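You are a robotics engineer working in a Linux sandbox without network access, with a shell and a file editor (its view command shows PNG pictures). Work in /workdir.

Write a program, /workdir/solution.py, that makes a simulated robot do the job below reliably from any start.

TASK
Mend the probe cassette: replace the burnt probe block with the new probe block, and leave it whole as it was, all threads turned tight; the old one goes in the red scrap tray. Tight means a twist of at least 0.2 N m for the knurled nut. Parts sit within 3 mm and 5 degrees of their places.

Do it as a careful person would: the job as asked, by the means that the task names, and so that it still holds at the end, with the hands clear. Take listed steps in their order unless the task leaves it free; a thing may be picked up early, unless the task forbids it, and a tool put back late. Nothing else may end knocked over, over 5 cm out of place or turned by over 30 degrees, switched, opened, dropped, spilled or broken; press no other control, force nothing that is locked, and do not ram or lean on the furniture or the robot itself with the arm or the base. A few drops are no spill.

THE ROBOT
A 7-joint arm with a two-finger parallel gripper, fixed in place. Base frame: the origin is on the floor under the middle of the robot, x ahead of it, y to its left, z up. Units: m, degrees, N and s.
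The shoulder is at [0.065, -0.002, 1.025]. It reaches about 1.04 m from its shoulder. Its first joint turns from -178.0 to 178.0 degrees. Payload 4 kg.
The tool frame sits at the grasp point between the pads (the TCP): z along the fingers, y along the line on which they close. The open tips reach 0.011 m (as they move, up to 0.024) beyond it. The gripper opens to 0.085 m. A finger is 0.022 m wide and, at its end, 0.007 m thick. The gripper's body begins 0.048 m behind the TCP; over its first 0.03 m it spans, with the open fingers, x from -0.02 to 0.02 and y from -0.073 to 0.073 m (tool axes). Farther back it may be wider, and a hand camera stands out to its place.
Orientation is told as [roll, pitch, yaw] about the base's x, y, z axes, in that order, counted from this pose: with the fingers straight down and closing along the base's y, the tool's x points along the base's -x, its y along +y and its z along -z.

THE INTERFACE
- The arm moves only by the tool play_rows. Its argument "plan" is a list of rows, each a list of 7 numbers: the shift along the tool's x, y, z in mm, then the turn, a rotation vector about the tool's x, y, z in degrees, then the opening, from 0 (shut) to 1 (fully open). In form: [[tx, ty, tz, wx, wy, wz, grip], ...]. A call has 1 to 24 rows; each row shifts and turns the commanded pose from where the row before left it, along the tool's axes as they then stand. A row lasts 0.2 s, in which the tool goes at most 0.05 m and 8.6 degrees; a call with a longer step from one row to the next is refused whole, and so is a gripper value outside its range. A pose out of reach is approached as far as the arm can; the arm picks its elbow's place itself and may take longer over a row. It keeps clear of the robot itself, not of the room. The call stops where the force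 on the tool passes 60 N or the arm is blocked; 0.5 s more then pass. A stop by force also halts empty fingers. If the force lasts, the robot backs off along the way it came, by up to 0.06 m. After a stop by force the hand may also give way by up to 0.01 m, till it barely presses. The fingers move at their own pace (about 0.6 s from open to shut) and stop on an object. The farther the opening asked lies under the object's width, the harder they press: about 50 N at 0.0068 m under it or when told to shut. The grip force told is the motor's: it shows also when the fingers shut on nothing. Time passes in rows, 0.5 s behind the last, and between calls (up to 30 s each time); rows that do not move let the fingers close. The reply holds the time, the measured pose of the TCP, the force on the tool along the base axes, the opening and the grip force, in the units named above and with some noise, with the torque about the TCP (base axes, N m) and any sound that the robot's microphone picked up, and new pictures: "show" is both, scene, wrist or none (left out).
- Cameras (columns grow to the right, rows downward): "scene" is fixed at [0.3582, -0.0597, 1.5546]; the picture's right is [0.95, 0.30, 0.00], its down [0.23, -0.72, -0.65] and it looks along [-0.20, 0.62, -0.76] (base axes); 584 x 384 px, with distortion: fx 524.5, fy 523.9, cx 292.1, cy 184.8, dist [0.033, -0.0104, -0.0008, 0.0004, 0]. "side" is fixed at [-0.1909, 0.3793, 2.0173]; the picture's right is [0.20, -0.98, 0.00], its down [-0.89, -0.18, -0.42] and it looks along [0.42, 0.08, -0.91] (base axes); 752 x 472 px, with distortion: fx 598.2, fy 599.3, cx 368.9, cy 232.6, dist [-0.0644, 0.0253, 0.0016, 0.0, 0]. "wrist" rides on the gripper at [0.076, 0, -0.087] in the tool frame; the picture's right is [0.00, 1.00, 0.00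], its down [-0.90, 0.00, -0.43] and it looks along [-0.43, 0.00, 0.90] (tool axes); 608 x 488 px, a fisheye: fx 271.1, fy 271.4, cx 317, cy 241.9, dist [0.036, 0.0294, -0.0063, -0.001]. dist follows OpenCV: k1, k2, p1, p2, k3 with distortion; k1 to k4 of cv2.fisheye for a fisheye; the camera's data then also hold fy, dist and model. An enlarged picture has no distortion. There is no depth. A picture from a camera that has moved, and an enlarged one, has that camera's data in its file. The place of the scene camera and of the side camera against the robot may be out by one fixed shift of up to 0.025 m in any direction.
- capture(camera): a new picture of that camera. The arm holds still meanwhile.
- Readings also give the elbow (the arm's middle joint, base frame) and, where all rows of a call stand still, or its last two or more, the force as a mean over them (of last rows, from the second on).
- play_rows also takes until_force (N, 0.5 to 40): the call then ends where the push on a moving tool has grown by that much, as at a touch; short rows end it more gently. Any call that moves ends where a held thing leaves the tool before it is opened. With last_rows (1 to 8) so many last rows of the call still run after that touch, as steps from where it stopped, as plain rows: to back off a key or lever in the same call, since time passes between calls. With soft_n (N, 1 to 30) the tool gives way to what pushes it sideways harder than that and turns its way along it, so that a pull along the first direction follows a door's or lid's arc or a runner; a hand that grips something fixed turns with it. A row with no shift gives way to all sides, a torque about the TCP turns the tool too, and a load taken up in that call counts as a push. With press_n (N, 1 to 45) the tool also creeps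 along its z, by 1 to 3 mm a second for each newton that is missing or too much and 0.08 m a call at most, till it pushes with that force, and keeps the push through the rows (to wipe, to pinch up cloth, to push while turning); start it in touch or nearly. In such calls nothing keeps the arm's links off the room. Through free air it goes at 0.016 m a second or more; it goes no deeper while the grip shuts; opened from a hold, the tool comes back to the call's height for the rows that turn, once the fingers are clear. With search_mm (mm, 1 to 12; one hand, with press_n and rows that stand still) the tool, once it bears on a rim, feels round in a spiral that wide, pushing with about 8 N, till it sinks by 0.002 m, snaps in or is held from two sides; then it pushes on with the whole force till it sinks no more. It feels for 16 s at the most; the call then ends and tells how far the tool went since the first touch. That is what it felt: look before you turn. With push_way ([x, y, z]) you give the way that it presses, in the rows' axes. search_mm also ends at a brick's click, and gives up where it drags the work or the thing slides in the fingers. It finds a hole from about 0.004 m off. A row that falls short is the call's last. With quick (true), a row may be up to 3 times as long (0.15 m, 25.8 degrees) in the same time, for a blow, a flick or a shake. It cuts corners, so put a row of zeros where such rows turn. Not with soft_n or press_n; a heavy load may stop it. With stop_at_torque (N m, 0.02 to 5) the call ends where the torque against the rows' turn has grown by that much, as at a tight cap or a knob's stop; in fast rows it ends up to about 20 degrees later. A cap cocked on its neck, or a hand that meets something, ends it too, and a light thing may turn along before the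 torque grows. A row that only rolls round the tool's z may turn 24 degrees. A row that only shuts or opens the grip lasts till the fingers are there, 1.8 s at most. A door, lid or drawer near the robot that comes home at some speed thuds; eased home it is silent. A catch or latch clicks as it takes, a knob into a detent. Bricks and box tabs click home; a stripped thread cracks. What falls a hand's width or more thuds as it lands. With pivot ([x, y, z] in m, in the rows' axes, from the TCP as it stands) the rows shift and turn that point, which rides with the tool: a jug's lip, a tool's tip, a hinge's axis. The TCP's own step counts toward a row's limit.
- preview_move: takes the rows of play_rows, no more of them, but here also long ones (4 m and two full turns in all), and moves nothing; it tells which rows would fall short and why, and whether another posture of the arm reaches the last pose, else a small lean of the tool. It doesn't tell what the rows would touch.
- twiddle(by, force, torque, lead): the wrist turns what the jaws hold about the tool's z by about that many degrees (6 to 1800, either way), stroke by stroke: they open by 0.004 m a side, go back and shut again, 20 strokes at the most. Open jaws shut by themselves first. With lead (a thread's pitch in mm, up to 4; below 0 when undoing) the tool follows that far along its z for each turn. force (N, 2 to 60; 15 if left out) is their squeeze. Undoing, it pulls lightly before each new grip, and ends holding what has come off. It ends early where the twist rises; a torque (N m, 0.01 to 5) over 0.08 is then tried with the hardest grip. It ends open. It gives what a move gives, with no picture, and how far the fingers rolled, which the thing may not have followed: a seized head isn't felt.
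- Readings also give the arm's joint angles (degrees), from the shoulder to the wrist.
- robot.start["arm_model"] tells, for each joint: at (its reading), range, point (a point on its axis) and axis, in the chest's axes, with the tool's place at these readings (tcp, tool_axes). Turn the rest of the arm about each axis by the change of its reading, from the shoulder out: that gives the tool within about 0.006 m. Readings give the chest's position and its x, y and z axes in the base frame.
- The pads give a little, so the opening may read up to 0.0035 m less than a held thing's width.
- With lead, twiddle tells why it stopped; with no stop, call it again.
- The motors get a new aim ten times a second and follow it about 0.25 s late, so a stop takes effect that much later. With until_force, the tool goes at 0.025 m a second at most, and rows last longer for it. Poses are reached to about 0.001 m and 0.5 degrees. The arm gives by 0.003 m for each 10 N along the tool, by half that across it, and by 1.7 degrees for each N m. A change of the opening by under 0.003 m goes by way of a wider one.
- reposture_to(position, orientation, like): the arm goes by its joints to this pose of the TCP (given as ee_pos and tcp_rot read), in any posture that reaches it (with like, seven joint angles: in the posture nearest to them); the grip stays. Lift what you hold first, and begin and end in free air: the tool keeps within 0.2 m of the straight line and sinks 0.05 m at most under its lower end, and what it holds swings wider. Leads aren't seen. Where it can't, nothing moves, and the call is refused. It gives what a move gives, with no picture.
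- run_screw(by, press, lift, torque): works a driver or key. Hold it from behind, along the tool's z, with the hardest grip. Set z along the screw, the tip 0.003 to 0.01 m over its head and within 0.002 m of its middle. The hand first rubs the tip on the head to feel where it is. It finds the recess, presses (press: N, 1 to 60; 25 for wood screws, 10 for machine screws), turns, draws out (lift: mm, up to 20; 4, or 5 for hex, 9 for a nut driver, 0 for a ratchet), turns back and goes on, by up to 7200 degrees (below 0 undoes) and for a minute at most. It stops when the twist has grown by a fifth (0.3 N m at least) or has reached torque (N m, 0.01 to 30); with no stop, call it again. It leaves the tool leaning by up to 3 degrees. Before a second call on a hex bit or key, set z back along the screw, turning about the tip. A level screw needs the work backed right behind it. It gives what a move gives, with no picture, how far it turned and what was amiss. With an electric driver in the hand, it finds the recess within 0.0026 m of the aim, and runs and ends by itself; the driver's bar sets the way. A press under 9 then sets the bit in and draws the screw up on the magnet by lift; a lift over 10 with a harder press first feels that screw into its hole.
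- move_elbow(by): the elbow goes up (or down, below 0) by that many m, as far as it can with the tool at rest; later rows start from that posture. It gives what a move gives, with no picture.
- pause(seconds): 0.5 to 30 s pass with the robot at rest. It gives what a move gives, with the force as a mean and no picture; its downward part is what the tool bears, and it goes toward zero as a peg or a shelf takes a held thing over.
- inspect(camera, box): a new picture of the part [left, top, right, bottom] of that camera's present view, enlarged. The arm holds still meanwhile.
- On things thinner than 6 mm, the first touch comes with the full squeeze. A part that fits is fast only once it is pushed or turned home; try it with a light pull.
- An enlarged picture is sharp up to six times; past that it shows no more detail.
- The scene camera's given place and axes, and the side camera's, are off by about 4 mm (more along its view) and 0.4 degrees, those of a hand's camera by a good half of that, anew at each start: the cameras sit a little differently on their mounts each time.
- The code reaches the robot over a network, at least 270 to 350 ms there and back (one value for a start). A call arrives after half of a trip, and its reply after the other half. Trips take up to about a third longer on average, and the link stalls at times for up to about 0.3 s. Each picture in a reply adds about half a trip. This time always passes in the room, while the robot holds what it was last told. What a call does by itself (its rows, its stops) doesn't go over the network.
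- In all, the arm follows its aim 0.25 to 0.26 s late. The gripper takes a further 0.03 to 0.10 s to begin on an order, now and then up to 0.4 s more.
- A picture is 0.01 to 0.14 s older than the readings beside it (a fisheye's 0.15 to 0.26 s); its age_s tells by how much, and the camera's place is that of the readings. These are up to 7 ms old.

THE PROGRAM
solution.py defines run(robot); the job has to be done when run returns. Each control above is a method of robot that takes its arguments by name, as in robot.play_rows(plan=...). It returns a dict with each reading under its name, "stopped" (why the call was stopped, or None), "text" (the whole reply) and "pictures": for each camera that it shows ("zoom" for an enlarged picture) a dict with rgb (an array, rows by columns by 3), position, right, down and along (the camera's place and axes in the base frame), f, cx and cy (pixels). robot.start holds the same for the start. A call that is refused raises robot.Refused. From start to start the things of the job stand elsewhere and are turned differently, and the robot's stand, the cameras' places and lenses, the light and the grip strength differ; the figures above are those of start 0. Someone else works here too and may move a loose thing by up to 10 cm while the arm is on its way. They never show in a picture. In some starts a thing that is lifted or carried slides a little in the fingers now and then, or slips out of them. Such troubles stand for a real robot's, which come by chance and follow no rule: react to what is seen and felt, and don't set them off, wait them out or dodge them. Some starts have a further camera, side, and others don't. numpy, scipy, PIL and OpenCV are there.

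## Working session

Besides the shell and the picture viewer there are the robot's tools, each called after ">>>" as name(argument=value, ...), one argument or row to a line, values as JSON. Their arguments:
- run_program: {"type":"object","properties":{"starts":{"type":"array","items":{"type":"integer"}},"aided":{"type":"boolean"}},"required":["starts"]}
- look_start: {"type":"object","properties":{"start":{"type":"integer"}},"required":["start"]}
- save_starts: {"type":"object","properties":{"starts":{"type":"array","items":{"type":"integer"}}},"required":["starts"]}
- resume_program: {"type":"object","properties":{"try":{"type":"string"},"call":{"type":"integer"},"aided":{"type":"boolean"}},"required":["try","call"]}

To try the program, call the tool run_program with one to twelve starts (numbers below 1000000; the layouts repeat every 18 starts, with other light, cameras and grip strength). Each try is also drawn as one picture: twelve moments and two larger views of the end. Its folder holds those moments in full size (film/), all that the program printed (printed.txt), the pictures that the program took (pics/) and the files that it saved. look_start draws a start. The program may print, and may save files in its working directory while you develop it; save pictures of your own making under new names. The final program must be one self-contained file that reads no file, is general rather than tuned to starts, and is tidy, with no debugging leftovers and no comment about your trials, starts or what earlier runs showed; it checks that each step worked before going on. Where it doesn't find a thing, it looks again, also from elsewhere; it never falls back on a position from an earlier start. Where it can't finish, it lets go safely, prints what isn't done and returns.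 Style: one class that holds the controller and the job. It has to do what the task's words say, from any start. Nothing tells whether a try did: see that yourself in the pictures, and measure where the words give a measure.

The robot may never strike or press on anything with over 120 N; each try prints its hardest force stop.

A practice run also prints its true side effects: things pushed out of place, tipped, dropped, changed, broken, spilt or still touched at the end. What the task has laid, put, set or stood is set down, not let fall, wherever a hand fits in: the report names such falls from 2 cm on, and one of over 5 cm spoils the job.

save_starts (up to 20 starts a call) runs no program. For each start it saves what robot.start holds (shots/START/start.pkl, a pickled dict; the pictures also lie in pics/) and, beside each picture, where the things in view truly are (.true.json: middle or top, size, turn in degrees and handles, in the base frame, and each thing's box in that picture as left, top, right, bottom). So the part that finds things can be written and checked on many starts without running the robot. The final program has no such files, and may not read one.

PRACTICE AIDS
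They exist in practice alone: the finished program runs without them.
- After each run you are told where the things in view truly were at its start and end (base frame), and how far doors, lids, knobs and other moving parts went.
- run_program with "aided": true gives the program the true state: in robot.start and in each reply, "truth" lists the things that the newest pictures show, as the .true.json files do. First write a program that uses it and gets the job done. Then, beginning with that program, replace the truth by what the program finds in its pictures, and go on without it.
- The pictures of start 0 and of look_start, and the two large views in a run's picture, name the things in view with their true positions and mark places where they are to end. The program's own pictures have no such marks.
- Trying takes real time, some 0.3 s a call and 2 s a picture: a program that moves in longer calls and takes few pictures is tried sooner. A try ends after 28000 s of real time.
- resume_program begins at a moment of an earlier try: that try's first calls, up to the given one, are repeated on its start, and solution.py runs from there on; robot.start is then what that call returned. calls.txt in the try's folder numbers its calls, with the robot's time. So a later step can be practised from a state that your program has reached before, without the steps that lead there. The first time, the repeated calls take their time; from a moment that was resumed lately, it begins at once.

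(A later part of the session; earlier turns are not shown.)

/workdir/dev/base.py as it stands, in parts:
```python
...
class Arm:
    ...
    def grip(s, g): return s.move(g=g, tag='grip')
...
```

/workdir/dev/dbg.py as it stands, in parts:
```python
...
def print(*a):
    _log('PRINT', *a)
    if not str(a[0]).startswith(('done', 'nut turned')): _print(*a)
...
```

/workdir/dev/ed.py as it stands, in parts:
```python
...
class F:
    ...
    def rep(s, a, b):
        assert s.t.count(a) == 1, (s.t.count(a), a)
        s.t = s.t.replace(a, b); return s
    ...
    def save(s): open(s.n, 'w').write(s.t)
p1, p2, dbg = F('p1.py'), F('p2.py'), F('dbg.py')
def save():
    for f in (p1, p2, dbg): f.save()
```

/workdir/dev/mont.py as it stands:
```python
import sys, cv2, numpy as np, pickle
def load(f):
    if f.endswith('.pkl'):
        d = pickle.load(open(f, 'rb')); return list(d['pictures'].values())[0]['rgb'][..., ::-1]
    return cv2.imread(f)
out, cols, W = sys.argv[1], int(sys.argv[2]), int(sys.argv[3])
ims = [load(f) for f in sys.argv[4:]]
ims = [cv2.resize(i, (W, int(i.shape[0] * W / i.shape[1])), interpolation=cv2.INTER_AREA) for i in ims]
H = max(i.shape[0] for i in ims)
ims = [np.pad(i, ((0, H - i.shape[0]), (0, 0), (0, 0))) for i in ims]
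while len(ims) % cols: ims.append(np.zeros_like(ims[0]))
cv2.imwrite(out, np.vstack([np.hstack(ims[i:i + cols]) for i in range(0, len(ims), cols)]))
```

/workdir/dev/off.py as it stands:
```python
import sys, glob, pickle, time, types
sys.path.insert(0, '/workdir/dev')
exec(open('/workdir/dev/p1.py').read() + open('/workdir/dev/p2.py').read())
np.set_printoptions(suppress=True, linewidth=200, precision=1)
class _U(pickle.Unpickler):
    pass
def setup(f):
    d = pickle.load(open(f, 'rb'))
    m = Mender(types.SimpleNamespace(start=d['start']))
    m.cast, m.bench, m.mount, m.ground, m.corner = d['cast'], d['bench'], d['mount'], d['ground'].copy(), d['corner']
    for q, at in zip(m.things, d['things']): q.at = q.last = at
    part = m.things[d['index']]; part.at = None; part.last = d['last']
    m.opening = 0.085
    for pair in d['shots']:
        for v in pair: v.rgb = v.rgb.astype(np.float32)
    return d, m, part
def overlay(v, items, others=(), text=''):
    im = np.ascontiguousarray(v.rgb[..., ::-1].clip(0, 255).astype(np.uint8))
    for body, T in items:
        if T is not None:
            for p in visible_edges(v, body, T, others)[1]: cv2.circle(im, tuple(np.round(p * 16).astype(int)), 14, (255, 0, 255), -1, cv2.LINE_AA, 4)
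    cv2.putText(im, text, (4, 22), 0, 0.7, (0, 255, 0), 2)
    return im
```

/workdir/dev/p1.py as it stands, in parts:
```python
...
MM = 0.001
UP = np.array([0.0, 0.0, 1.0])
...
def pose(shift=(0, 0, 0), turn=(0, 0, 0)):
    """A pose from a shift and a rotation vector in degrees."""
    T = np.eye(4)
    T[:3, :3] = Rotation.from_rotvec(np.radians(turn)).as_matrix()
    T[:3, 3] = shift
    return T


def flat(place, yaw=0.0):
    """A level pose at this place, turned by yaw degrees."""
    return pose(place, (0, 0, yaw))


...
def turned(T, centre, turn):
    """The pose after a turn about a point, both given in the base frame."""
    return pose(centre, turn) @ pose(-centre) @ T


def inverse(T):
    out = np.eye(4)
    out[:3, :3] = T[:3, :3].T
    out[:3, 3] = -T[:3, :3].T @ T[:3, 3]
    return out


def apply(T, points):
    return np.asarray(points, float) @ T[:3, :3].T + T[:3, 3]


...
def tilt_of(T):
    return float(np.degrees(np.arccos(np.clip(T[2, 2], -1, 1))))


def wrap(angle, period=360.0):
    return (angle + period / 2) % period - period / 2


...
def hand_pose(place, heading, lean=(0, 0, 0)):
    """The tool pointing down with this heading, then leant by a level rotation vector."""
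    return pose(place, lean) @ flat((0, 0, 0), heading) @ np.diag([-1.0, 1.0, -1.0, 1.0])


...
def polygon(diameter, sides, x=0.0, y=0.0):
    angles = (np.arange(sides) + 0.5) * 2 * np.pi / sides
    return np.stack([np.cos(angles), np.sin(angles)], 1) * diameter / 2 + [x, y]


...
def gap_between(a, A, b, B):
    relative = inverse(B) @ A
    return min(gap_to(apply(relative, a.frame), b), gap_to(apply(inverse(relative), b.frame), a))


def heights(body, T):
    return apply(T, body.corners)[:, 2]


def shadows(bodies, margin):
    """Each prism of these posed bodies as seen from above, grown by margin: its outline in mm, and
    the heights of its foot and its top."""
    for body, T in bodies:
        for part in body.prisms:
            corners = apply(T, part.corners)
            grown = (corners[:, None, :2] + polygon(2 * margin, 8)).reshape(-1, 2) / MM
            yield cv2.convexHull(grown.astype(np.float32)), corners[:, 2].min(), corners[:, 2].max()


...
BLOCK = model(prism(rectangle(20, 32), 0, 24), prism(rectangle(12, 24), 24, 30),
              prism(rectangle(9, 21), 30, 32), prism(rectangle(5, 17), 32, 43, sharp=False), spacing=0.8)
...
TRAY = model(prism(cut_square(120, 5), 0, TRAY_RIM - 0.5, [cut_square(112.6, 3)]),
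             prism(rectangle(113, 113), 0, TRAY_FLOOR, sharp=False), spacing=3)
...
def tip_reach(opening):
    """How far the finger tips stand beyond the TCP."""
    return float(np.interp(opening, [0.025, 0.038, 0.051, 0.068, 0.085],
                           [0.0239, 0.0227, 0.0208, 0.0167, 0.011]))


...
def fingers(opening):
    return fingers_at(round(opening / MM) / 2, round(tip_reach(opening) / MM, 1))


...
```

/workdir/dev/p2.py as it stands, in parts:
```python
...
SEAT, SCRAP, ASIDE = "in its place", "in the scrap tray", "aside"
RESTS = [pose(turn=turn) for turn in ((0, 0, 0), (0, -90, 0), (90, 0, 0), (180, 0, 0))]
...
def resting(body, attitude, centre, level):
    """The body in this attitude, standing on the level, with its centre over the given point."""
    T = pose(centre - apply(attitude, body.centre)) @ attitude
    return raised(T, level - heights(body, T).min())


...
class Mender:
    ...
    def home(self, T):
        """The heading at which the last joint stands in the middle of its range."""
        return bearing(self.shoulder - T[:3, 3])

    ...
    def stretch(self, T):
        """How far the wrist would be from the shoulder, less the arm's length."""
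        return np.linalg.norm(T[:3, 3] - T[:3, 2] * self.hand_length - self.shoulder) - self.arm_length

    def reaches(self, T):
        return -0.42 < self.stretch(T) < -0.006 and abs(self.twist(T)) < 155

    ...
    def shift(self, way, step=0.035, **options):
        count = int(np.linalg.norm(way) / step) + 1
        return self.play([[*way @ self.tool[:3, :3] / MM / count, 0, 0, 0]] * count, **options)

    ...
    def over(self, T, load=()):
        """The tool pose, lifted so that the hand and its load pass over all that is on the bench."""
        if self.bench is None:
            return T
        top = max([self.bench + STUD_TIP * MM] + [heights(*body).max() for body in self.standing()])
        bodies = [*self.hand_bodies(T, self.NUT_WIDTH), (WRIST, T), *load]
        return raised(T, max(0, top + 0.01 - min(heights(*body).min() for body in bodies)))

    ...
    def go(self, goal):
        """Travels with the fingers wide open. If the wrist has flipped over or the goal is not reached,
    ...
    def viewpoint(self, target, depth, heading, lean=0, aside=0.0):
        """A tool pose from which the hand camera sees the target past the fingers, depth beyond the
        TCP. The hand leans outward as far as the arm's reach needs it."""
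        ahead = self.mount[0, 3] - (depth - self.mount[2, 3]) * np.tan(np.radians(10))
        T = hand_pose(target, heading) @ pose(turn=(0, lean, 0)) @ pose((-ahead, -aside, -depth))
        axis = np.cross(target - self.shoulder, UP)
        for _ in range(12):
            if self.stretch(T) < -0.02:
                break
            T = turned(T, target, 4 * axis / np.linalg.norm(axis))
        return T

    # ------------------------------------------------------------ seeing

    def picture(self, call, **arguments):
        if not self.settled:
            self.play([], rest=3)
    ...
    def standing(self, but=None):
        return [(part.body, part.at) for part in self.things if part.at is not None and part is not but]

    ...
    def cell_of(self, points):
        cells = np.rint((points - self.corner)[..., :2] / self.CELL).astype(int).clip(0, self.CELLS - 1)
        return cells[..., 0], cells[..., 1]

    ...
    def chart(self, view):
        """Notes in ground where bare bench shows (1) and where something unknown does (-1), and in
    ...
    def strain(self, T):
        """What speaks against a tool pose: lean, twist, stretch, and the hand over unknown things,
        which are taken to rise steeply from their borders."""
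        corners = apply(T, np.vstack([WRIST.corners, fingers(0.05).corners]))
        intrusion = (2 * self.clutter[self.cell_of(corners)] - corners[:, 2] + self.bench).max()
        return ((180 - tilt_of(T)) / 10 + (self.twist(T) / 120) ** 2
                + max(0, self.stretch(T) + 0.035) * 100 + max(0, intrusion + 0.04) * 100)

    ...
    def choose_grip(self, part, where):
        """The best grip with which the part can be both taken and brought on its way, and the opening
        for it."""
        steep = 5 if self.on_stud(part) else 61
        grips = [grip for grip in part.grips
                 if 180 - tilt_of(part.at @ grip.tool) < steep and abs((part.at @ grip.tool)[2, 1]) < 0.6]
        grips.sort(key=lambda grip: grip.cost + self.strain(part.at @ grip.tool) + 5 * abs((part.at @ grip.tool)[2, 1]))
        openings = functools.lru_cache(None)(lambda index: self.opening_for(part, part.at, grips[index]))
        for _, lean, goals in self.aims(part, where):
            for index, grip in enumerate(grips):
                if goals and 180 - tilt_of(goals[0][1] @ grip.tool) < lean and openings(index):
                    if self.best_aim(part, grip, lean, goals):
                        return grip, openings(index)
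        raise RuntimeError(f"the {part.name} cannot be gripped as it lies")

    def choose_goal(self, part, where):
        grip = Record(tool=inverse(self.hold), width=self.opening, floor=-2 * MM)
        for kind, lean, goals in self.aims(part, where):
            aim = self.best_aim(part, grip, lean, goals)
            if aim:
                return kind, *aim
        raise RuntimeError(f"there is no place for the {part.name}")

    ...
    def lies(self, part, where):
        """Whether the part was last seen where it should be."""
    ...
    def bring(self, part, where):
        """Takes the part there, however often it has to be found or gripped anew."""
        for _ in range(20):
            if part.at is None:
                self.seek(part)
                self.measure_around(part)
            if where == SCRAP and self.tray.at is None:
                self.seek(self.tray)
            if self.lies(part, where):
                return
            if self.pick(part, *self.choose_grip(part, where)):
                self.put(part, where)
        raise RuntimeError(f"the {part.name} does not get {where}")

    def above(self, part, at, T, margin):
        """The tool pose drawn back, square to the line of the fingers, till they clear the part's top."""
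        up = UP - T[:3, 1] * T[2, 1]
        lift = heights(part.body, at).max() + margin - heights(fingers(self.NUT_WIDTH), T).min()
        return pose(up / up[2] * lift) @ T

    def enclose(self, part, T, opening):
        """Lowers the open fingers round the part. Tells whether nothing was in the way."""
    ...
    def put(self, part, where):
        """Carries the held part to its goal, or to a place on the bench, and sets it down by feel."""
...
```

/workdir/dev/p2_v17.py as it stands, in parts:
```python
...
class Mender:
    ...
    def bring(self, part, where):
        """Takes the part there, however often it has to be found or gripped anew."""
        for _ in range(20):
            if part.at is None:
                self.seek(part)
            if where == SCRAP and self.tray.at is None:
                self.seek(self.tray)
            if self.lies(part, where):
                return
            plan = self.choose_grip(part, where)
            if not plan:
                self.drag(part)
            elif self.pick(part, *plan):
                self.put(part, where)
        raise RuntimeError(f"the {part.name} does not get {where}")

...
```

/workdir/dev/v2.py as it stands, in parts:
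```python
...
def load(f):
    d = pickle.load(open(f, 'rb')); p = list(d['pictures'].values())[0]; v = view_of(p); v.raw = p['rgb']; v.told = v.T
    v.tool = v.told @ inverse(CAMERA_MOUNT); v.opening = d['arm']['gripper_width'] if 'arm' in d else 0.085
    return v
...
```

View /tmp/m.png

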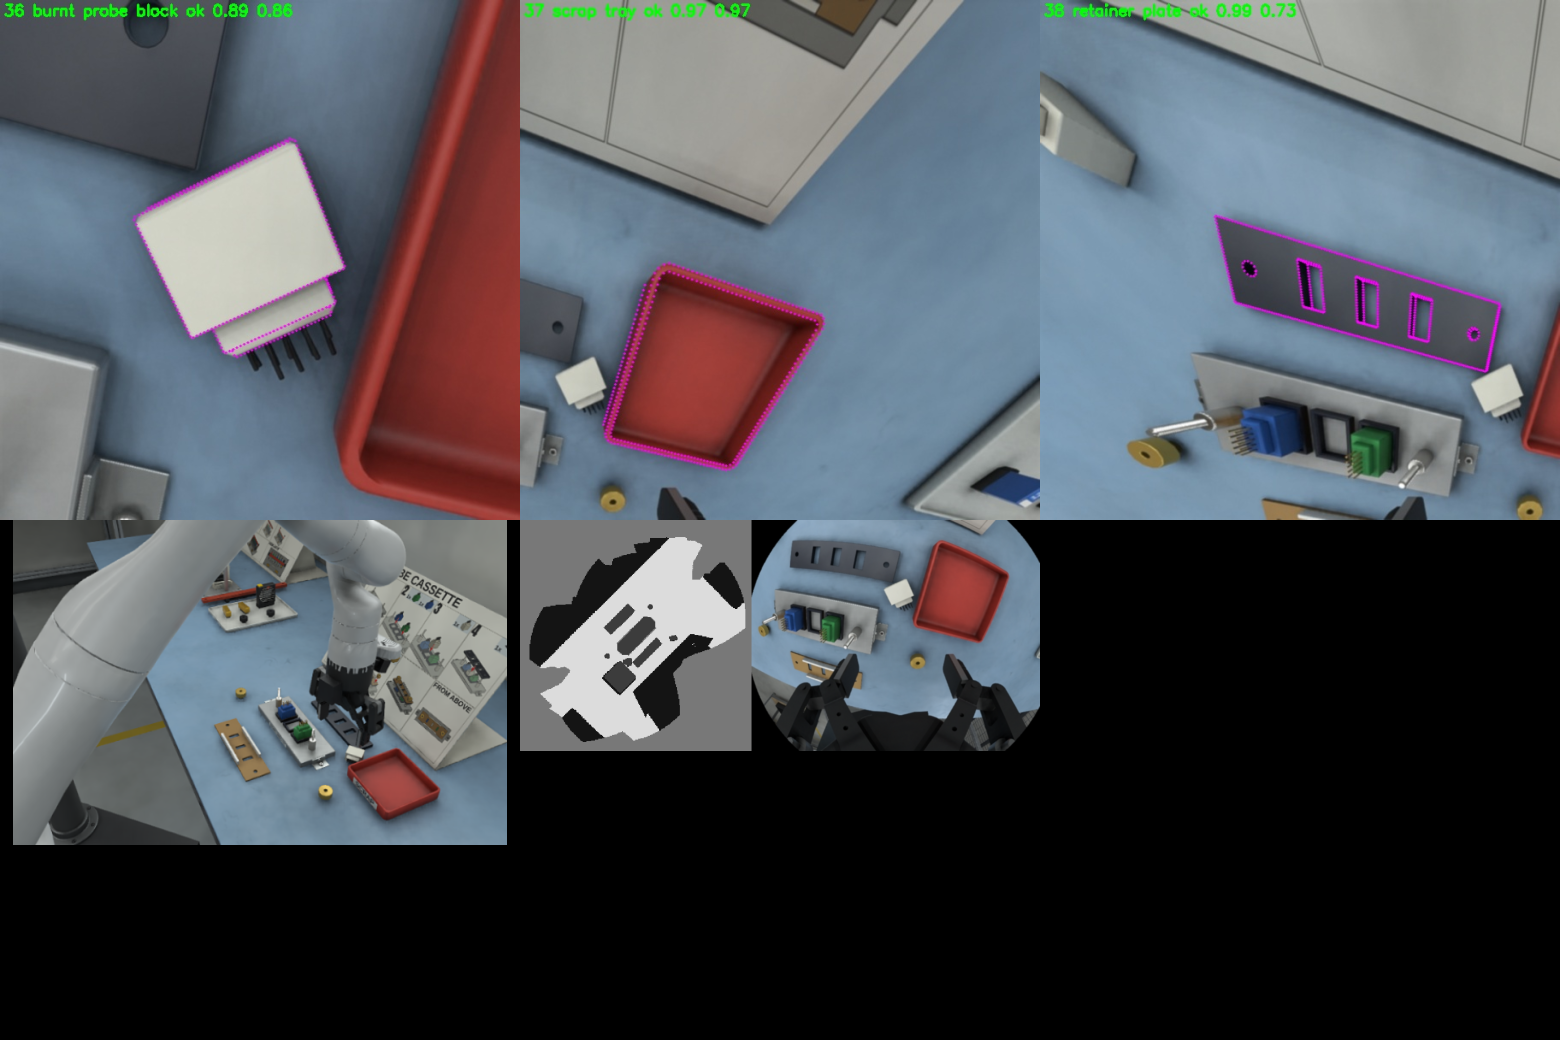

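```bash
cd /workdir/dev && cat t_near.py; cat t_grip.py; cat ed.py; nproc; grep -n "def drag" -A32 p2_v1[4-7].py | head -60
```

```text
from off import *
import collections
from multiprocessing import Pool
def one(seed):
    rng = np.random.default_rng(seed)
    name = ['start12', 'start13', 'start4', 'start5', 'start8', 'start9'][seed % 6]
    d, m, part = setup(f'/workdir/runs/016_{name}/drop_4.pkl'); wide = d['shots'][0][0]
    m.tool = wide.tool
    part.at = np.load(f'/tmp/at_{name}_drop_4.npy'); m.chart(wide)
    if seed % 4 == 3: part = m.nuts[0]
    rest = RESTS[rng.integers(0, 3)] if part.body is BLOCK else [UPRIGHT, ON_SIDE, INVERTED][rng.integers(0, 3)]
    att = flat((0, 0, 0), rng.uniform(0, 360)) @ rest
    x, side = rng.uniform(-90, 90), rng.choice([-1, 1]); want = rng.uniform(0, 4) * MM
    for y in np.arange(45, 90, 0.5):
        T = resting(part.body, att, apply(m.base.at, np.array([x, side * y, 0]) * MM), m.bench)
        if gap_between(part.body, T, BASE, m.base.at) > want: break
    if any(gap_between(part.body, T, *o) < 0 for o in m.standing(part)): return None
    part.at = part.last = T; where = SCRAP if part.body is BLOCK else ASIDE
    s = f"{seed} {name} {part.name[:7]} tilt {tilt_of(T):.0f} yaw {wrap(bearing(att[:, 1]) - bearing(m.base.at[:, 1]), 180):.0f} side {side} "
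    for step in range(5):
        try: g, op = m.choose_grip(part, where)
        except RuntimeError: return s + 'FAIL'
        T = part.at @ g.tool
        m.held, m.hold, m.opening, part.at = part, inverse(g.tool), g.width, None
        kind, goal, op2 = m.choose_goal(part, where); m.held = None
        s += f"| w{g.width*1000:.0f} c{g.cost:.1f} lean {180 - tilt_of(T):.0f} -> {kind[:5]} tilt {tilt_of(goal):.0f} "
        part.at = part.last = goal
        if m.lies(part, where): return s
    return s + 'LOOP'
if __name__ == '__main__':
    with Pool(2) as p: out = [s for s in p.map(one, range(120)) if s]
    print(len(out), sum('c20' in s for s in out)); print('\n'.join(s for s in out if 'FAIL' in s or 'LOOP' in s))
from off import *
import os
from multiprocessing import Pool
def one(f):
    d, m, part = setup(f); t = d['true']
    if not t or t['centre'][2] < 0.7: return ''
    c = np.array(t['centre']); wide, zoom = d['shots'][0]
    m.tool = wide.tool
    cache = '/tmp/at_' + f[18:-4].replace('/', '_') + '.npy'
    if not os.path.exists(cache):
        m.look = lambda *a: zoom
        if not m.identify(part, np.array([*c[:2], c[2]]), 0.02): return f + ' not found'
        zoom = d['shots'][1][1]; m.tool = zoom.tool
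        if not m.measure(part): return f + ' not measured'
        np.save(cache, part.at)
    part.at = part.last = np.load(cache); m.tool = wide.tool; m.chart(wide)
    s = f"{f[18:-4]:18} {part.name[:8]} tilt {t['tilt']:3}/{tilt_of(part.at):.0f} "
    for step in range(4):
        t0 = time.time(); where = SCRAP if part.body is BLOCK else ASIDE
        try: plan = m.choose_grip(part, where)
        except RuntimeError: plan = None
        if not plan:
            try: T, way = m.choose_drag(part)
            except RuntimeError: return s + '| NO DRAG'
            s += f"| drag {(way @ m.base.at[:3, :3] * 1000)[:2]} {time.time() - t0:.0f}s "
            part.at = pose(way) @ part.at
            rest = rest_of(part.at); part.at = part.last = resting(part.body, flat((0, 0, 0), bearing((part.at @ inverse(rest))[:, 0])) @ rest, apply(part.at, part.body.centre), m.bench)
            continue
        g, op = plan; T = part.at @ g.tool
        m.held, m.hold, m.opening, part.at = part, inverse(g.tool), g.width, None
        kind, goal, op2 = m.choose_goal(part, where); m.held = None
        s += f"| w{g.width*1000:.0f} c{g.cost:.1f} lean {180 - tilt_of(T):.0f} -> {kind} tilt {tilt_of(goal):.0f} lean {180 - tilt_of(goal @ g.tool):.0f} {time.time() - t0:.0f}s "
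        part.at = part.last = goal
        if m.lies(part, where): break
    return s
if __name__ == '__main__':
    fs = sorted(glob.glob('/workdir/runs/016_*/drop_[%s].pkl' % (sys.argv[1] if len(sys.argv) > 1 else '0-4')), key=lambda f: (f[-5], f))
    with Pool(2) as p:
        for s in p.imap(one, fs):
            if s: print(s, flush=True)
import os
os.chdir('/workdir/dev')
class F:
    def __init__(s, n): s.n = n; s.t = open(n).read()
    def rep(s, a, b):
        assert s.t.count(a) == 1, (s.t.count(a), a)
        s.t = s.t.replace(a, b); return s
    def between(s, a, b, new):
        assert s.t.count(a) == 1, (s.t.count(a), a)
        i = s.t.index(a); j = s.t.index(b, i + 1); s.t = s.t[:i] + new + s.t[j:]; return s
    def save(s): open(s.n, 'w').write(s.t)
p1, p2, dbg = F('p1.py'), F('p2.py'), F('dbg.py')
def save():
    for f in (p1, p2, dbg): f.save()
2
p2_v17.py:768:    def drag(self, part):
p2_v17.py-769-        """Presses the shut fingers lightly on a part that lies hemmed in, and draws it into the open."""
p2_v17.py-770-        T, way = self.choose_drag(part)
p2_v17.py-771-        ready = self.above(part, part.at, T, 4 * MM)
p2_v17.py-772-        self.go(self.over(ready))
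p2_v17.py-773-        self.set_fingers(0)
p2_v17.py-774-        if self.move(ready, rest=1) and not self.lower(self.tool[2, 3] - T[2, 3] + 6 * MM, 2 * MM, 3):
p2_v17.py-775-            self.shift(way, 3 * MM, press_n=4)
p2_v17.py-776-        self.move(self.over(self.tool))
p2_v17.py-777-        part.at, part.last = None, pose(way) @ part.at
p2_v17.py-778-
p2_v17.py-779-    def pick(self, part, grip, opening):
p2_v17.py-780-        """Looks at the part from just above, grips it and lifts it. Tells whether it is in the hand."""
p2_v17.py-781-        believed = part.at
p2_v17.py-782-        self.go(self.over(self.above(part, believed, believed @ grip.tool, 0.025)))
p2_v17.py-783-        self.chart(self.capture())
p2_v17.py-784-        if not self.measure(part):
p2_v17.py-785-            return False
p2_v17.py-786-        at = part.at = min(twins(part, part.at), key=lambda T: apart(T, believed)[1])
p2_v17.py-787-        if not close(at, believed, 6 * MM, 16 if self.on_stud(part) else 6):
p2_v17.py-788-            return False
p2_v17.py-789-        if self.on_stud(part):
p2_v17.py-790-            return self.unscrew(part)
p2_v17.py-791-        if not self.enclose(part, at @ grip.tool, opening):
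p2_v17.py-792-            return False
p2_v17.py-793-        self.set_fingers(grip.width - 0.01)
p2_v17.py-794-        if -3.5 * MM < self.opening - grip.width < 2.5 * MM:
p2_v17.py-795-            self.take(part, inverse(self.tool) @ at, grip.tool[:3, 1])
p2_v17.py-796-            self.see_load(standing=True)
p2_v17.py-797-            height = self.tool[2, 3]
p2_v17.py-798-            if self.shift(UP * (part.rise + 4 * MM), 3 * MM, until_force=12) or not self.held:
p2_v17.py-799-                return self.held is part
p2_v17.py-800-            self.lower(self.tool[2, 3] - height, 2 * MM, 12)
```

```bash
cd /workdir && for f in runs/01[6-9]_*/log.txt runs/02*/log.txt; do grep -H "INJECT\|slipped\|Stopped" $f | cut -c1-170; done | grep -v "INJECT" | awk -F'PRINT' '{print $2}' | cut -c1-70 | sort | uniq -c | sort -rn; grep -H "Stopped" runs/01[6-9]_*/log.txt runs/02*/log.txt | cut -c1-150
```

```text
     30  the retainer plate slipped out of the fingers
     28  the guide plate slipped out of the fingers
     20  the knurled nut slipped out of the fingers
     13  the burnt probe block slipped out of the fingers
      8  the new probe block slipped out of the fingers
      3  Stopped: the retainer plate cannot be gripped as it lies. Not done: t
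      2  Stopped: there is no place for the retainer plate. Not done: put the 
      2  Stopped: the retainer plate does not get in its place. Not done: put 
      2  Stopped: the new probe block cannot be gripped as it lies. Not done: 
      2  Stopped: the burnt probe block cannot be gripped as it lies. Not done
      1  Stopped: there is no place for the retainer plate. Not done: take the
      1  Stopped: the retainer plate cannot be gripped as it lies. Not done: p
      1  Stopped: the knurled nut is not to be found. Not done: take the secon
      1  Stopped: the guide plate cannot be gripped as it lies. Not done: take
runs/017_start11/log.txt:  407.0 #199 PRINT Stopped: the retainer plate cannot be gripped as it lies. Not done: take the retainer plate off; tell the 
runs/017_start14/log.txt:  418.1 #198 PRINT Stopped: the guide plate cannot be gripped as it lies. Not done: take the guide plate off; take the retain
runs/017_start15/log.txt:  476.8 #238 PRINT Stopped: the retainer plate cannot be gripped as it lies. Not done: take the retainer plate off; tell the 
runs/017_start6/log.txt:  705.1 #387 PRINT Stopped: the retainer plate cannot be gripped as it lies. Not done: put the retainer plate back; put the gu
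runs/017_start7/log.txt: 1024.6 #580 PRINT Stopped: the retainer plate does not get in its place. Not done: put the retainer plate back; put the guide
runs/018_start11/log.txt:  522.7 #273 PRINT Stopped: there is no place for the retainer plate. Not done: put the retainer plate back; put the guide pl
runs/018_start14/log.txt:  554.2 #281 PRINT Stopped: there is no place for the retainer plate. Not done: put the retainer plate back; put the guide pl
runs/018_start15/log.txt:  709.8 #354 PRINT Stopped: the knurled nut is not to be found. Not done: take the second nut off; take the guide plate off; 
runs/018_start5/log.txt:  517.3 #257 PRINT Stopped: there is no place for the retainer plate. Not done: take the retainer plate off; tell the burnt bl
runs/018_start7/log.txt:  863.0 #530 PRINT Stopped: the retainer plate does not get in its place. Not done: put the retainer plate back; put the guide
runs/019_start16/log.txt:  549.5 #259 PRINT Stopped: the new probe block cannot be gripped as it lies. Not done: seat the new block; put the retainer 
runs/019_start2/log.txt:  513.9 #234 PRINT Stopped: the burnt probe block cannot be gripped as it lies. Not done: put the burnt block in the tray; sea
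runs/019_start3/log.txt:  440.0 #193 PRINT Stopped: the retainer plate cannot be gripped as it lies. Not done: take the retainer plate off; tell the b
runs/019_start5/log.txt:  507.6 #240 PRINT Stopped: the new probe block cannot be gripped as it lies. Not done: seat the new block; put the retainer p
runs/023_start113/log.txt:  533.7 #251 PRINT Stopped: the burnt probe block cannot be gripped as it lies. Not done: put the burnt block in the tray; s
```

```bash
cd /workdir && cat dev/off.py; for s in 16 2 5 3; do echo == $s; grep -n "INJECT" runs/019_start$s/log.txt | tail -1; grep -n "kept\|see ov" runs/019_start$s/log.txt | tail -5 | cut -c1-190; done; F=""; for s in 16 2 5 3; do n=$(grep "see ov.*\(block\|retainer\)" runs/019_start$s/log.txt | tail -3 | grep -o "ov[0-9]*" | tr -d ov | sed -n 2p); F="$F runs/019_start$s/ov_$(printf %03d $n).jpg runs/019_start$s/film/11_*.png"; done; python dev/mont.py /tmp/m.png 4 450 $F
```

```text
import sys, glob, pickle, time, types
sys.path.insert(0, '/workdir/dev')
exec(open('/workdir/dev/p1.py').read() + open('/workdir/dev/p2.py').read())
np.set_printoptions(suppress=True, linewidth=200, precision=1)
class _U(pickle.Unpickler):
    pass
def setup(f):
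    d = pickle.load(open(f, 'rb'))
    m = Mender(types.SimpleNamespace(start=d['start']))
    m.cast, m.bench, m.mount, m.ground, m.corner = d['cast'], d['bench'], d['mount'], d['ground'].copy(), d['corner']
    for q, at in zip(m.things, d['things']): q.at = q.last = at
    part = m.things[d['index']]; part.at = None; part.last = d['last']
    m.opening = 0.085
    for pair in d['shots']:
        for v in pair: v.rgb = v.rgb.astype(np.float32)
    return d, m, part
def overlay(v, items, others=(), text=''):
    im = np.ascontiguousarray(v.rgb[..., ::-1].clip(0, 255).astype(np.uint8))
    for body, T in items:
        if T is not None:
            for p in visible_edges(v, body, T, others)[1]: cv2.circle(im, tuple(np.round(p * 16).astype(int)), 14, (255, 0, 255), -1, cv2.LINE_AA, 4)
    cv2.putText(im, text, (4, 22), 0, 0.7, (0, 255, 0), 2)
    return im
== 16
90:  372.5 #156 INJECT guide plate from [-2. 31. 70.] 5/26
155:  533.3 #249   see ov39 scrap tray ok s 0.87 c 0.96 n 11 0.2s [549.8 479.4 739.9] yaw 45.1 tilt 0.8 centre [549.68 479.28 752.16] TRUE [550. 479. 752.] -45.0 0
156:  533.3 #249      kept [549.7 479.2 739.5] yaw 45.0 tilt 0.0 centre [549.75 479.23 751.73]
158:  536.9 #252   see ov40 burnt probe block ok s 0.85 c 0.63 n 52 0.5s [551.4 481.6 776.1] yaw 45.5 tilt 1.0 centre [551.72 481.74 797.64] TRUE [552. 482. 797.] -135.0 0
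162:  549.5 #259   see ov41 burnt probe block ok s 0.86 c 0.63 n 11 0.2s [550.4 479.0 744.2] yaw 44.9 tilt 1.0 centre [550.69 479.25 765.73] TRUE [551. 479. 765.] -135.0 0
163:  549.5 #259      kept [550.4 479.0 743.5] yaw 44.9 tilt 0.0 centre [550.4  478.96 764.98]
== 2
130:  498.6 #223 INJECT burnt probe block from [-126.  -83.   31.] 26/38
127:  489.9 #221   see ov32 burnt probe block ok s 0.81 c 0.68 n 52 0.5s [304.8 600.4 769.6] yaw 135.9 tilt 1.6 centre [304.27 600.31 791.06] TRUE [303. 601. 791.] -45.0 0
134:  507.4 #230   see ov33 burnt probe block ok s 0.84 c 0.74 n 234 1.5s [467.4 561.9 739.8] yaw 72.8 tilt 1.4 centre [466.9  562.06 761.33] TRUE [467. 563. 761.] -107.0 0
135:  507.4 #230      kept [466.9 562.1 740.1] yaw 72.8 tilt 0.0 centre [466.88 562.1  761.62]
136:  513.9 #233   see ov34 burnt probe block ok s 0.88 c 0.74 n 11 0.2s [466.8 562.3 739.7] yaw 72.4 tilt 0.6 centre [467.01 562.09 761.23] TRUE [467. 563. 761.] -107.0 0
137:  513.9 #233      kept [467.1 562.1 740.1] yaw 72.4 tilt 0.0 centre [467.08 562.13 761.62]
== 5
140:  492.8 #231   see ov36 scrap tray ok s 0.90 c 0.97 n 11 0.1s [443.6 444.0 739.9] yaw 45.0 tilt 0.5 centre [443.5  443.93 752.12] TRUE [444. 444. 752.] -45.0 0
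141:  492.8 #231      kept [443.5 444.0 739.8] yaw 44.9 tilt 0.0 centre [443.5  443.97 752.07]
143:  496.0 #234   see ov37 burnt probe block ok s 0.84 c 0.66 n 52 0.4s [444.3 443.0 775.2] yaw 44.6 tilt 0.6 centre [444.42 442.89 796.67] TRUE [446. 443. 797.] -135.0 1
147:  507.6 #240   see ov38 burnt probe block ok s 0.92 c 0.71 n 11 0.2s [446.1 444.2 744.8] yaw 44.3 tilt 0.3 centre [446.15 444.35 766.32] TRUE [446. 445. 765.] -135.0 0
148:  507.6 #240      kept [445.9 444.0 743.8] yaw 44.4 tilt 0.0 centre [445.88 444.05 765.32]
== 3
111:  423.2 #182 INJECT retainer plate from [ 1. 15. 70.] 3/44
108:  420.3 #181   see ov29 retainer plate ok s 0.95 c 0.90 n 52 0.5s [373.4 530.3 812.1] yaw 135.2 tilt 0.0 centre [373.35 530.3  816.07] TRUE [373. 530. 817.] -45.0 1
115:  432.9 #189   see ov30 retainer plate ok s 0.50 c 0.55 n 519 2.5s [347.7 497.5 760.5] yaw -47.1 tilt 70.8 centre [344.84 494.95 761.86] TRUE [349. 505. 776.] -48.0 90
116:  432.9 #189      kept [347.7 497.5 760.5] yaw -47.1 tilt 70.8 centre [344.84 494.95 761.86]
117:  440.0 #192   see ov31 retainer plate ok s 0.98 c 0.97 n 11 0.2s [345.9 507.8 763.9] yaw -47.1 tilt 81.2 centre [343.02 505.16 764.5 ] TRUE [349. 505. 776.] -48.0 90
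118:  440.0 #192      kept [345.9 507.8 763.9] yaw -47.1 tilt 81.2 centre [343.02 505.16 764.5 ]
```

View /tmp/m.png

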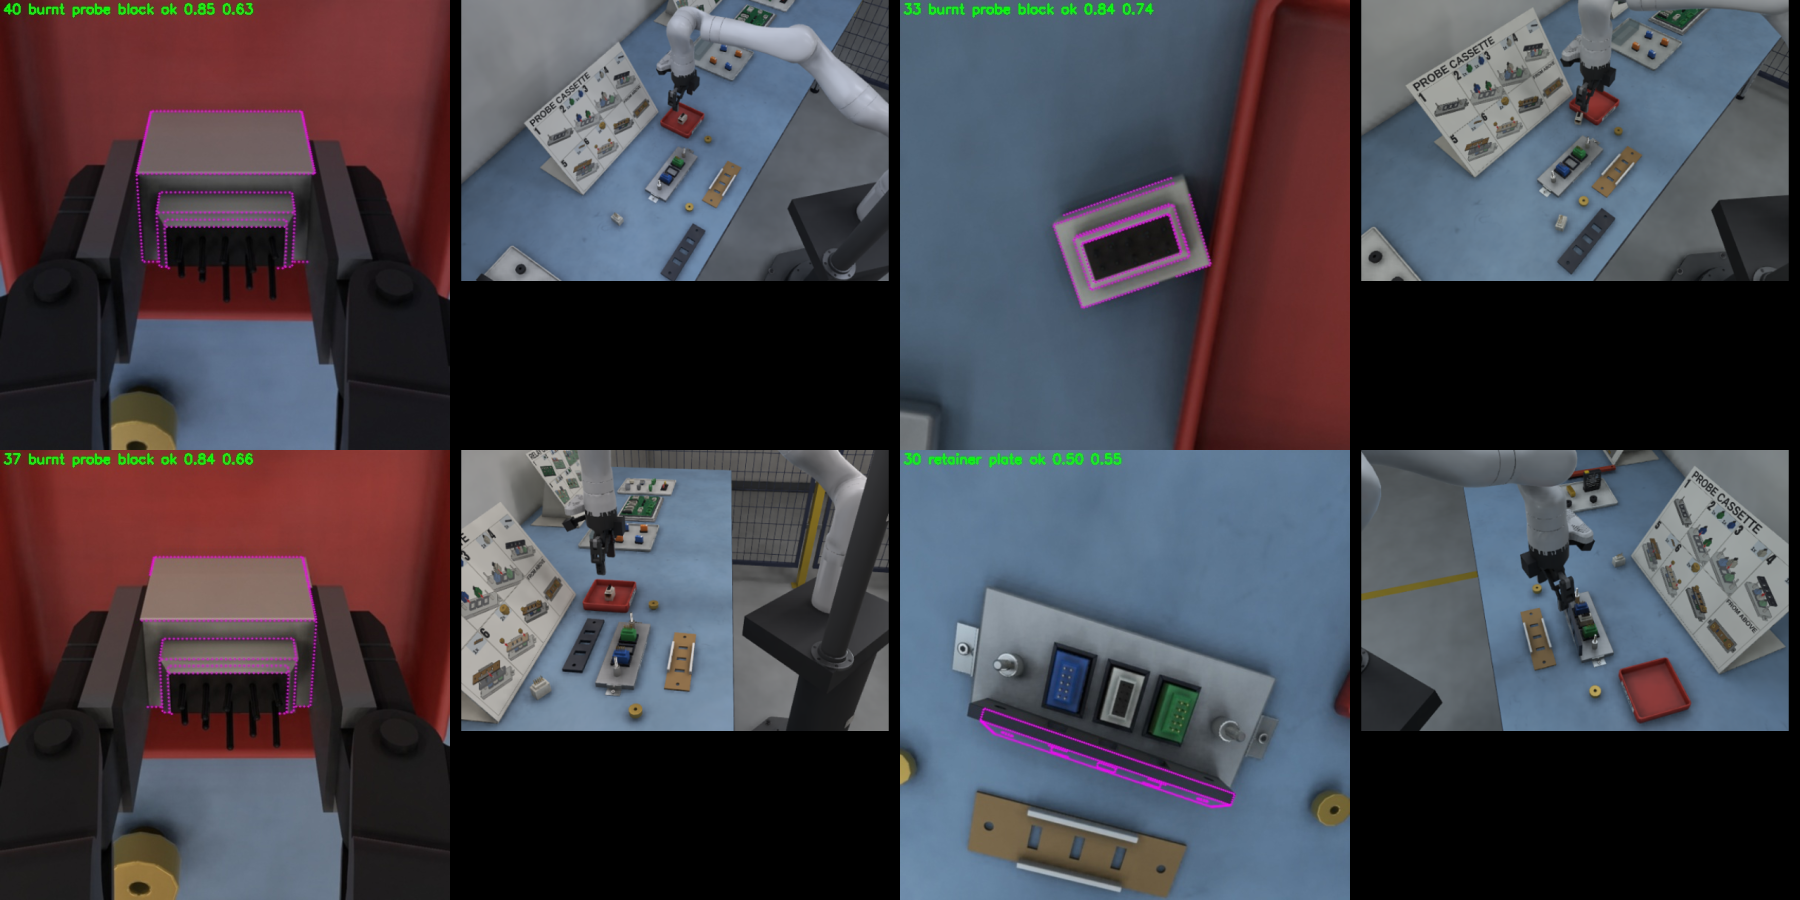

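```bash
cd /workdir/dev && python - <<'E'
from ed import *
p2.rep('''        T = hand_pose(target, heading) @ pose(turn=(0, lean, 0)) @ pose((-ahead, -aside, -depth))
        axis = np.cross(target - self.shoulder, UP)
        for _ in range(12):
            if self.stretch(T) < -0.02:
                break
            T = turned(T, target, 4 * axis / np.linalg.norm(axis))
        return T
''','''        T = hand_pose(target, heading) @ pose(turn=(0, lean, 0)) @ pose((-ahead, -aside, -depth))
        return self.leant_out(T, target)

    def leant_out(self, T, centre):
        """The tool pose, leant outward about the centre as far as the arm's reach needs it."""
        axis = np.cross(centre - self.shoulder, UP)
        for _ in range(12):
            if self.stretch(T) < -0.02:
                break
            T = turned(T, centre, 4 * axis / np.linalg.norm(axis))
        return T
''')
p2.rep('''        """A tool pose from which the hand camera sees the target past the fingers, depth beyond the
        TCP. The hand leans outward as far as the arm's reach needs it."""''','''        """A tool pose from which the hand camera sees the target past the fingers, depth beyond the TCP."""''')
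p2.rep('''        """The best grip with which the part can be both taken and brought on its way, and the opening
        for it."""''','''        """The best grip with which the part can be both taken and brought on its way, and the opening
        for it; None if there is no such grip."""''')
p2.rep('''        raise RuntimeError(f"the {part.name} cannot be gripped as it lies")
''','''        return None

    def crowding(self, part, at, margin):
        """The area in mm2 that other things take up within margin of the part at this pose."""
        corners = apply(at, part.body.corners)
        own = outline_of(corners, margin)
        return sum(max(0, cv2.intersectConvexConvex(own, other)[0])
                   for other, _, top in shadows(self.standing(part), 0) if top > corners[:, 2].min() + 3 * MM)

    def choose_nudge(self, part):
        """A pose for the shut fingers just beside the part, and the push from there that frees it best."""
        hand, centre, top = fingers(0), apply(part.at, part.body.centre), heights(part.body, part.at).max()
        jam, options = self.crowding(part, part.at, 0) + 60, []

        def clear(T):
            return (self.reaches(T) and heights(hand, T).min() > self.bench + MM
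                    and all(gap_between(body, T, *other) > 1.2 * MM
                            for body in (hand, WRIST) for other in self.standing(part)))

        for angle, turn, bite in itertools.product(range(0, 360, 15), (-90, 0), (4, 10)):
            step, tip = flat((0, 0, 0), angle)[:3, 0] * 4 * MM, np.array([*centre[:2], top - bite * MM])
            heading = self.home(part.at) + wrap(angle + turn - self.home(part.at), 180)
            T, at = self.leant_out(hand_pose(tip + UP * tip_reach(0), heading), tip), part.at
            while gap_between(hand, T, part.body, at) < 1.5 * MM:
                T = pose(-step / 4) @ T
            cost = self.strain(T) + np.linalg.norm((T[:3, 3] - centre)[:2]) * 50 - bite / 10
            for count in range(11):
                there = pose(step * count) @ at
                if not clear(pose(step * count) @ T) or self.crowding(part, there, 0) > jam:
                    break
                if count > 2 and self.clutter[self.cell_of(apply(there, part.body.corners))].max() < 0.004:
                    options.append((cost + self.crowding(part, there, 0.02) / 50 - count / 4, T, step * count))
        if not options:
            raise RuntimeError(f"the {part.name} can be neither gripped nor pushed as it lies")
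        return min(options, key=lambda option: option[0])[1:]
''')
p2.rep('''            if self.pick(part, *self.choose_grip(part, where)):
                self.put(part, where)
''','''            plan = self.choose_grip(part, where)
            if not plan:
                self.nudge(part)
            elif self.pick(part, *plan):
                self.put(part, where)
''')
p2.rep('''    def pick(self, part, grip, opening):
''','''    def nudge(self, part):
        """Pushes a part that fell where it cannot be gripped into the open, with the shut fingers."""
        T, push = self.choose_nudge(part)
        self.go(self.over(self.above(part, part.at, T, 0.025)))
        if self.enclose(part, T, 0.0):
            self.shift(push, 3 * MM, until_force=5)
            part.last = pose((self.tool - T)[:3, 3]) @ part.at
            self.shift(-push / np.linalg.norm(push) * 2 * MM)
        part.at = None

    def pick(self, part, grip, opening):
''')
p1.rep('''def shadows(bodies, margin):
    """Each prism of these posed bodies as seen from above, grown by margin: its outline in mm, and
    the heights of its foot and its top."""
    for body, T in bodies:
        for part in body.prisms:
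            corners = apply(T, part.corners)
            grown = (corners[:, None, :2] + polygon(2 * margin, 8)).reshape(-1, 2) / MM
            yield cv2.convexHull(grown.astype(np.float32)), corners[:, 2].min(), corners[:, 2].max()
''','''def outline_of(points, margin):
    """The outline in mm of these points as seen from above, grown by margin."""
    grown = (points[:, None, :2] + polygon(2 * margin, 8)).reshape(-1, 2) / MM
    return cv2.convexHull(grown.astype(np.float32))


def shadows(bodies, margin):
    """The outline of each prism of these posed bodies, and the heights of its foot and its top."""
    for body, T in bodies:
        for part in body.prisms:
            corners = apply(T, part.corners)
            yield outline_of(corners, margin), corners[:, 2].min(), corners[:, 2].max()
''')
save()
E
cat > t_land.py <<'E'
from off import *
from multiprocessing import Pool
NAMES = ['start12', 'start13', 'start4', 'start5', 'start8', 'start9']
def scene(seed):
    rng = np.random.default_rng(seed)
    name = NAMES[seed % 6]
    d, m, part = setup(f'/workdir/runs/016_{name}/drop_4.pkl'); wide = d['shots'][0][0]
    m.tool = wide.tool
    part.at = part.last = np.load(f'/tmp/at_{name}_drop_4.npy'); m.chart(wide)
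    return rng, name, m, part
def land(m, part, att, p):
    for r in np.arange(0, 0.08, 0.001):
        for a in np.arange(0, 360, 15) if r else [0]:
            T = resting(part.body, att, p + flat((0, 0, 0), a)[:3, 0] * r, m.bench)
            if m.crowding(part, T, 0) < 0.01: return T
def one(seed):
    rng, name, m, part = scene(seed)
    kind = seed // 6 % 4
    if kind == 3: part = m.nuts[0]
    att = flat((0, 0, 0), rng.uniform(0, 360)) @ RESTS[rng.integers(0, 3) if part.body is BLOCK else rng.choice([0, 1, 3])]
    B = m.base.at; t = apply(inverse(B), m.tray.at[:3, 3]); a = np.array([0, np.sign(t[1]) * 0.07, 0])
    if rng.random() < 0.5: m.retainer.at = B @ flat((rng.uniform(-0.03, 0.03), np.sign(t[1]) * rng.uniform(0.1, 0.125), 0))
    if gap_between(m.retainer.body, m.retainer.at, TRAY, m.tray.at) < 0.01 or any(gap_between(m.retainer.body, m.retainer.at, *o) < 0.005 for o in m.standing(m.retainer) if o[1] is not part.at): return None
    p = a + (t - a) * rng.uniform(0, 0.75) if kind < 2 else np.array([rng.uniform(-0.13, 0.13), rng.uniform(-0.08, 0.08), 0])
    T = land(m, part, att, apply(B, p + [*rng.normal(0, 0.015, 2), 0]))
    if T is None: return None
    part.at = part.last = T; where = SCRAP if part.body is BLOCK else ASIDE
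    s = f"{seed} {name} {part.name[:7]} tilt {tilt_of(T):.0f} at {apply(inverse(B), T[:3, 3])[:2] * 1000} stretch {m.stretch(hand_pose(T[:3, 3] + UP * 0.03, 0)) * 1000:.0f} "
    for step in range(6):
        t0 = time.time(); plan = m.choose_grip(part, where)
        if not plan:
            try: T, push = m.choose_nudge(part)
            except RuntimeError: return s + '| FAIL'
            s += f"| NUDGE {(push @ B[:3, :3] * 1000)[:2]} {time.time() - t0:.0f}s "
            part.at = part.last = pose(push) @ part.at
            continue
        g, op = plan; T = part.at @ g.tool
        m.held, m.hold, m.opening, part.at = part, inverse(g.tool), g.width, None
        kind, goal, op2 = m.choose_goal(part, where); m.held = None
        s += f"| w{g.width*1000:.0f} c{g.cost:.1f} lean {180 - tilt_of(T):.0f} -> {kind[:5]} tilt {tilt_of(goal):.0f} "
        part.at = part.last = goal
        if m.lies(part, where): return s
    return s + 'LOOP'
if __name__ == '__main__':
    with Pool(2) as p: out = [s for s in p.map(one, range(int(sys.argv[1])), 1) if s]
    print(len(out), 'narrow', sum('c2' in s for s in out), 'nudge', sum('NUDGE' in s for s in out), 'fail', sum('FAIL' in s or 'LOOP' in s for s in out)); print('\n'.join(s for s in out if 'FAIL' in s or 'LOOP' in s or 'NUDGE' in s))
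E
ls /tmp/at_*drop_4.npy; export OMP_NUM_THREADS=1 OPENBLAS_NUM_THREADS=1; time timeout 560 python t_land.py 200
```

```text
/tmp/at_start11_drop_4.npy
/tmp/at_start12_drop_4.npy
/tmp/at_start13_drop_4.npy
/tmp/at_start3_drop_4.npy
/tmp/at_start4_drop_4.npy
/tmp/at_start5_drop_4.npy
/tmp/at_start7_drop_4.npy
/tmp/at_start8_drop_4.npy
/tmp/at_start9_drop_4.npymultiprocessing.pool.RemoteTraceback: 
"""
Traceback (most recent call last):
  File "/workdir/dev/t_land.py", line 23, in one
    if gap_between(m.retainer.body, m.retainer.at, TRAY, m.tray.at) < 0.01 or any(gap_between(m.retainer.body, m.retainer.at, *o) < 0.005 for o in m.standing(m.retainer) if o[1] is not part.at): return None
       ~~~~~~~~~~~^^^^^^^^^^^^^^^^^^^^^^^^^^^^^^^^^^^^^^^^^^^^^^^^^
  File "<string>", line 188, in gap_between
ValueError: matmul: Input operand 1 does not have enough dimensions (has 0, gufunc core with signature (n?,k),(k,m?)->(n?,m?) requires 1)
"""

The above exception was the direct cause of the following exception:

Traceback (most recent call last):
  File "/workdir/dev/t_land.py", line 45, in <module>
    with Pool(2) as p: out = [s for s in p.map(one, range(int(sys.argv[1])), 1) if s]
                                         ~~~~~^^^^^^^^^^^^^^^^^^^^^^^^^^^^^^^^^
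ValueError: matmul: Input operand 1 does not have enough dimensions (has 0, gufunc core with signature (n?,k),(k,m?)->(n?,m?) requires 1)

real	1m1.322s
user	1m57.748s
sys	0m2.637s
```

```bash
cd /workdir/dev && python - <<'E'
from off import *
for name in ['start12', 'start13', 'start4', 'start5', 'start8', 'start9']:
    d, m, part = setup(f'/workdir/runs/016_{name}/drop_4.pkl')
    print(name, part.name, [(q.name[:9], None if q.at is None else (apply(inverse(m.base.at), q.at[:3, 3]) * 1000).round()) for q in m.things])
E
```

```text
start12 old probe block [('cassette', array([0., 0., 0.])), ('scrap tra', array([-210.,  -90.,   -0.])), ('new probe', array([191.,  71.,   0.])), ('old probe', array([-36.,   0.,  14.])), ('old probe', None), ('old probe', array([36.,  0., 14.])), ('retainer ', None), ('guide pla', None), ('knurled n', None), ('knurled n', None)]
start13 old probe block [('cassette', array([-0.,  0.,  0.])), ('scrap tra', array([-210.,  -90.,   -0.])), ('new probe', array([257.,  78.,   0.])), ('old probe', array([-36.,  -0.,  14.])), ('old probe', None), ('old probe', array([36.,  0., 14.])), ('retainer ', None), ('guide pla', None), ('knurled n', None), ('knurled n', None)]
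start4 old probe block [('cassette', array([0., 0., 0.])), ('scrap tra', array([-211.,  -90.,   -0.])), ('new probe', array([  35., -174.,    0.])), ('old probe', array([-36.,  -0.,  14.])), ('old probe', None), ('old probe', array([36.,  0., 14.])), ('retainer ', None), ('guide pla', None), ('knurled n', None), ('knurled n', None)]
start5 old probe block [('cassette', array([0., 0., 0.])), ('scrap tra', array([-211.,  -90.,   -0.])), ('new probe', array([ 127., -143.,    0.])), ('old probe', array([-36.,   0.,  14.])), ('old probe', None), ('old probe', array([36.,  0., 14.])), ('retainer ', None), ('guide pla', None), ('knurled n', None), ('knurled n', None)]
start8 old probe block [('cassette', array([0., 0., 0.])), ('scrap tra', array([-210.,  -90.,   -0.])), ('new probe', array([152.,  45.,   0.])), ('old probe', array([-36.,   0.,  14.])), ('old probe', None), ('old probe', array([36.,  0., 14.])), ('retainer ', None), ('guide pla', None), ('knurled n', None), ('knurled n', None)]
start9 old probe block [('cassette', array([-0.,  0.,  0.])), ('scrap tra', array([-210.,  -90.,    0.])), ('new probe', array([ 62., 133.,   0.])), ('old probe', array([-36.,   0.,  14.])), ('old probe', None), ('old probe', array([36.,  0., 14.])), ('retainer ', None), ('guide pla', None), ('knurled n', None), ('knurled n', None)]
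```

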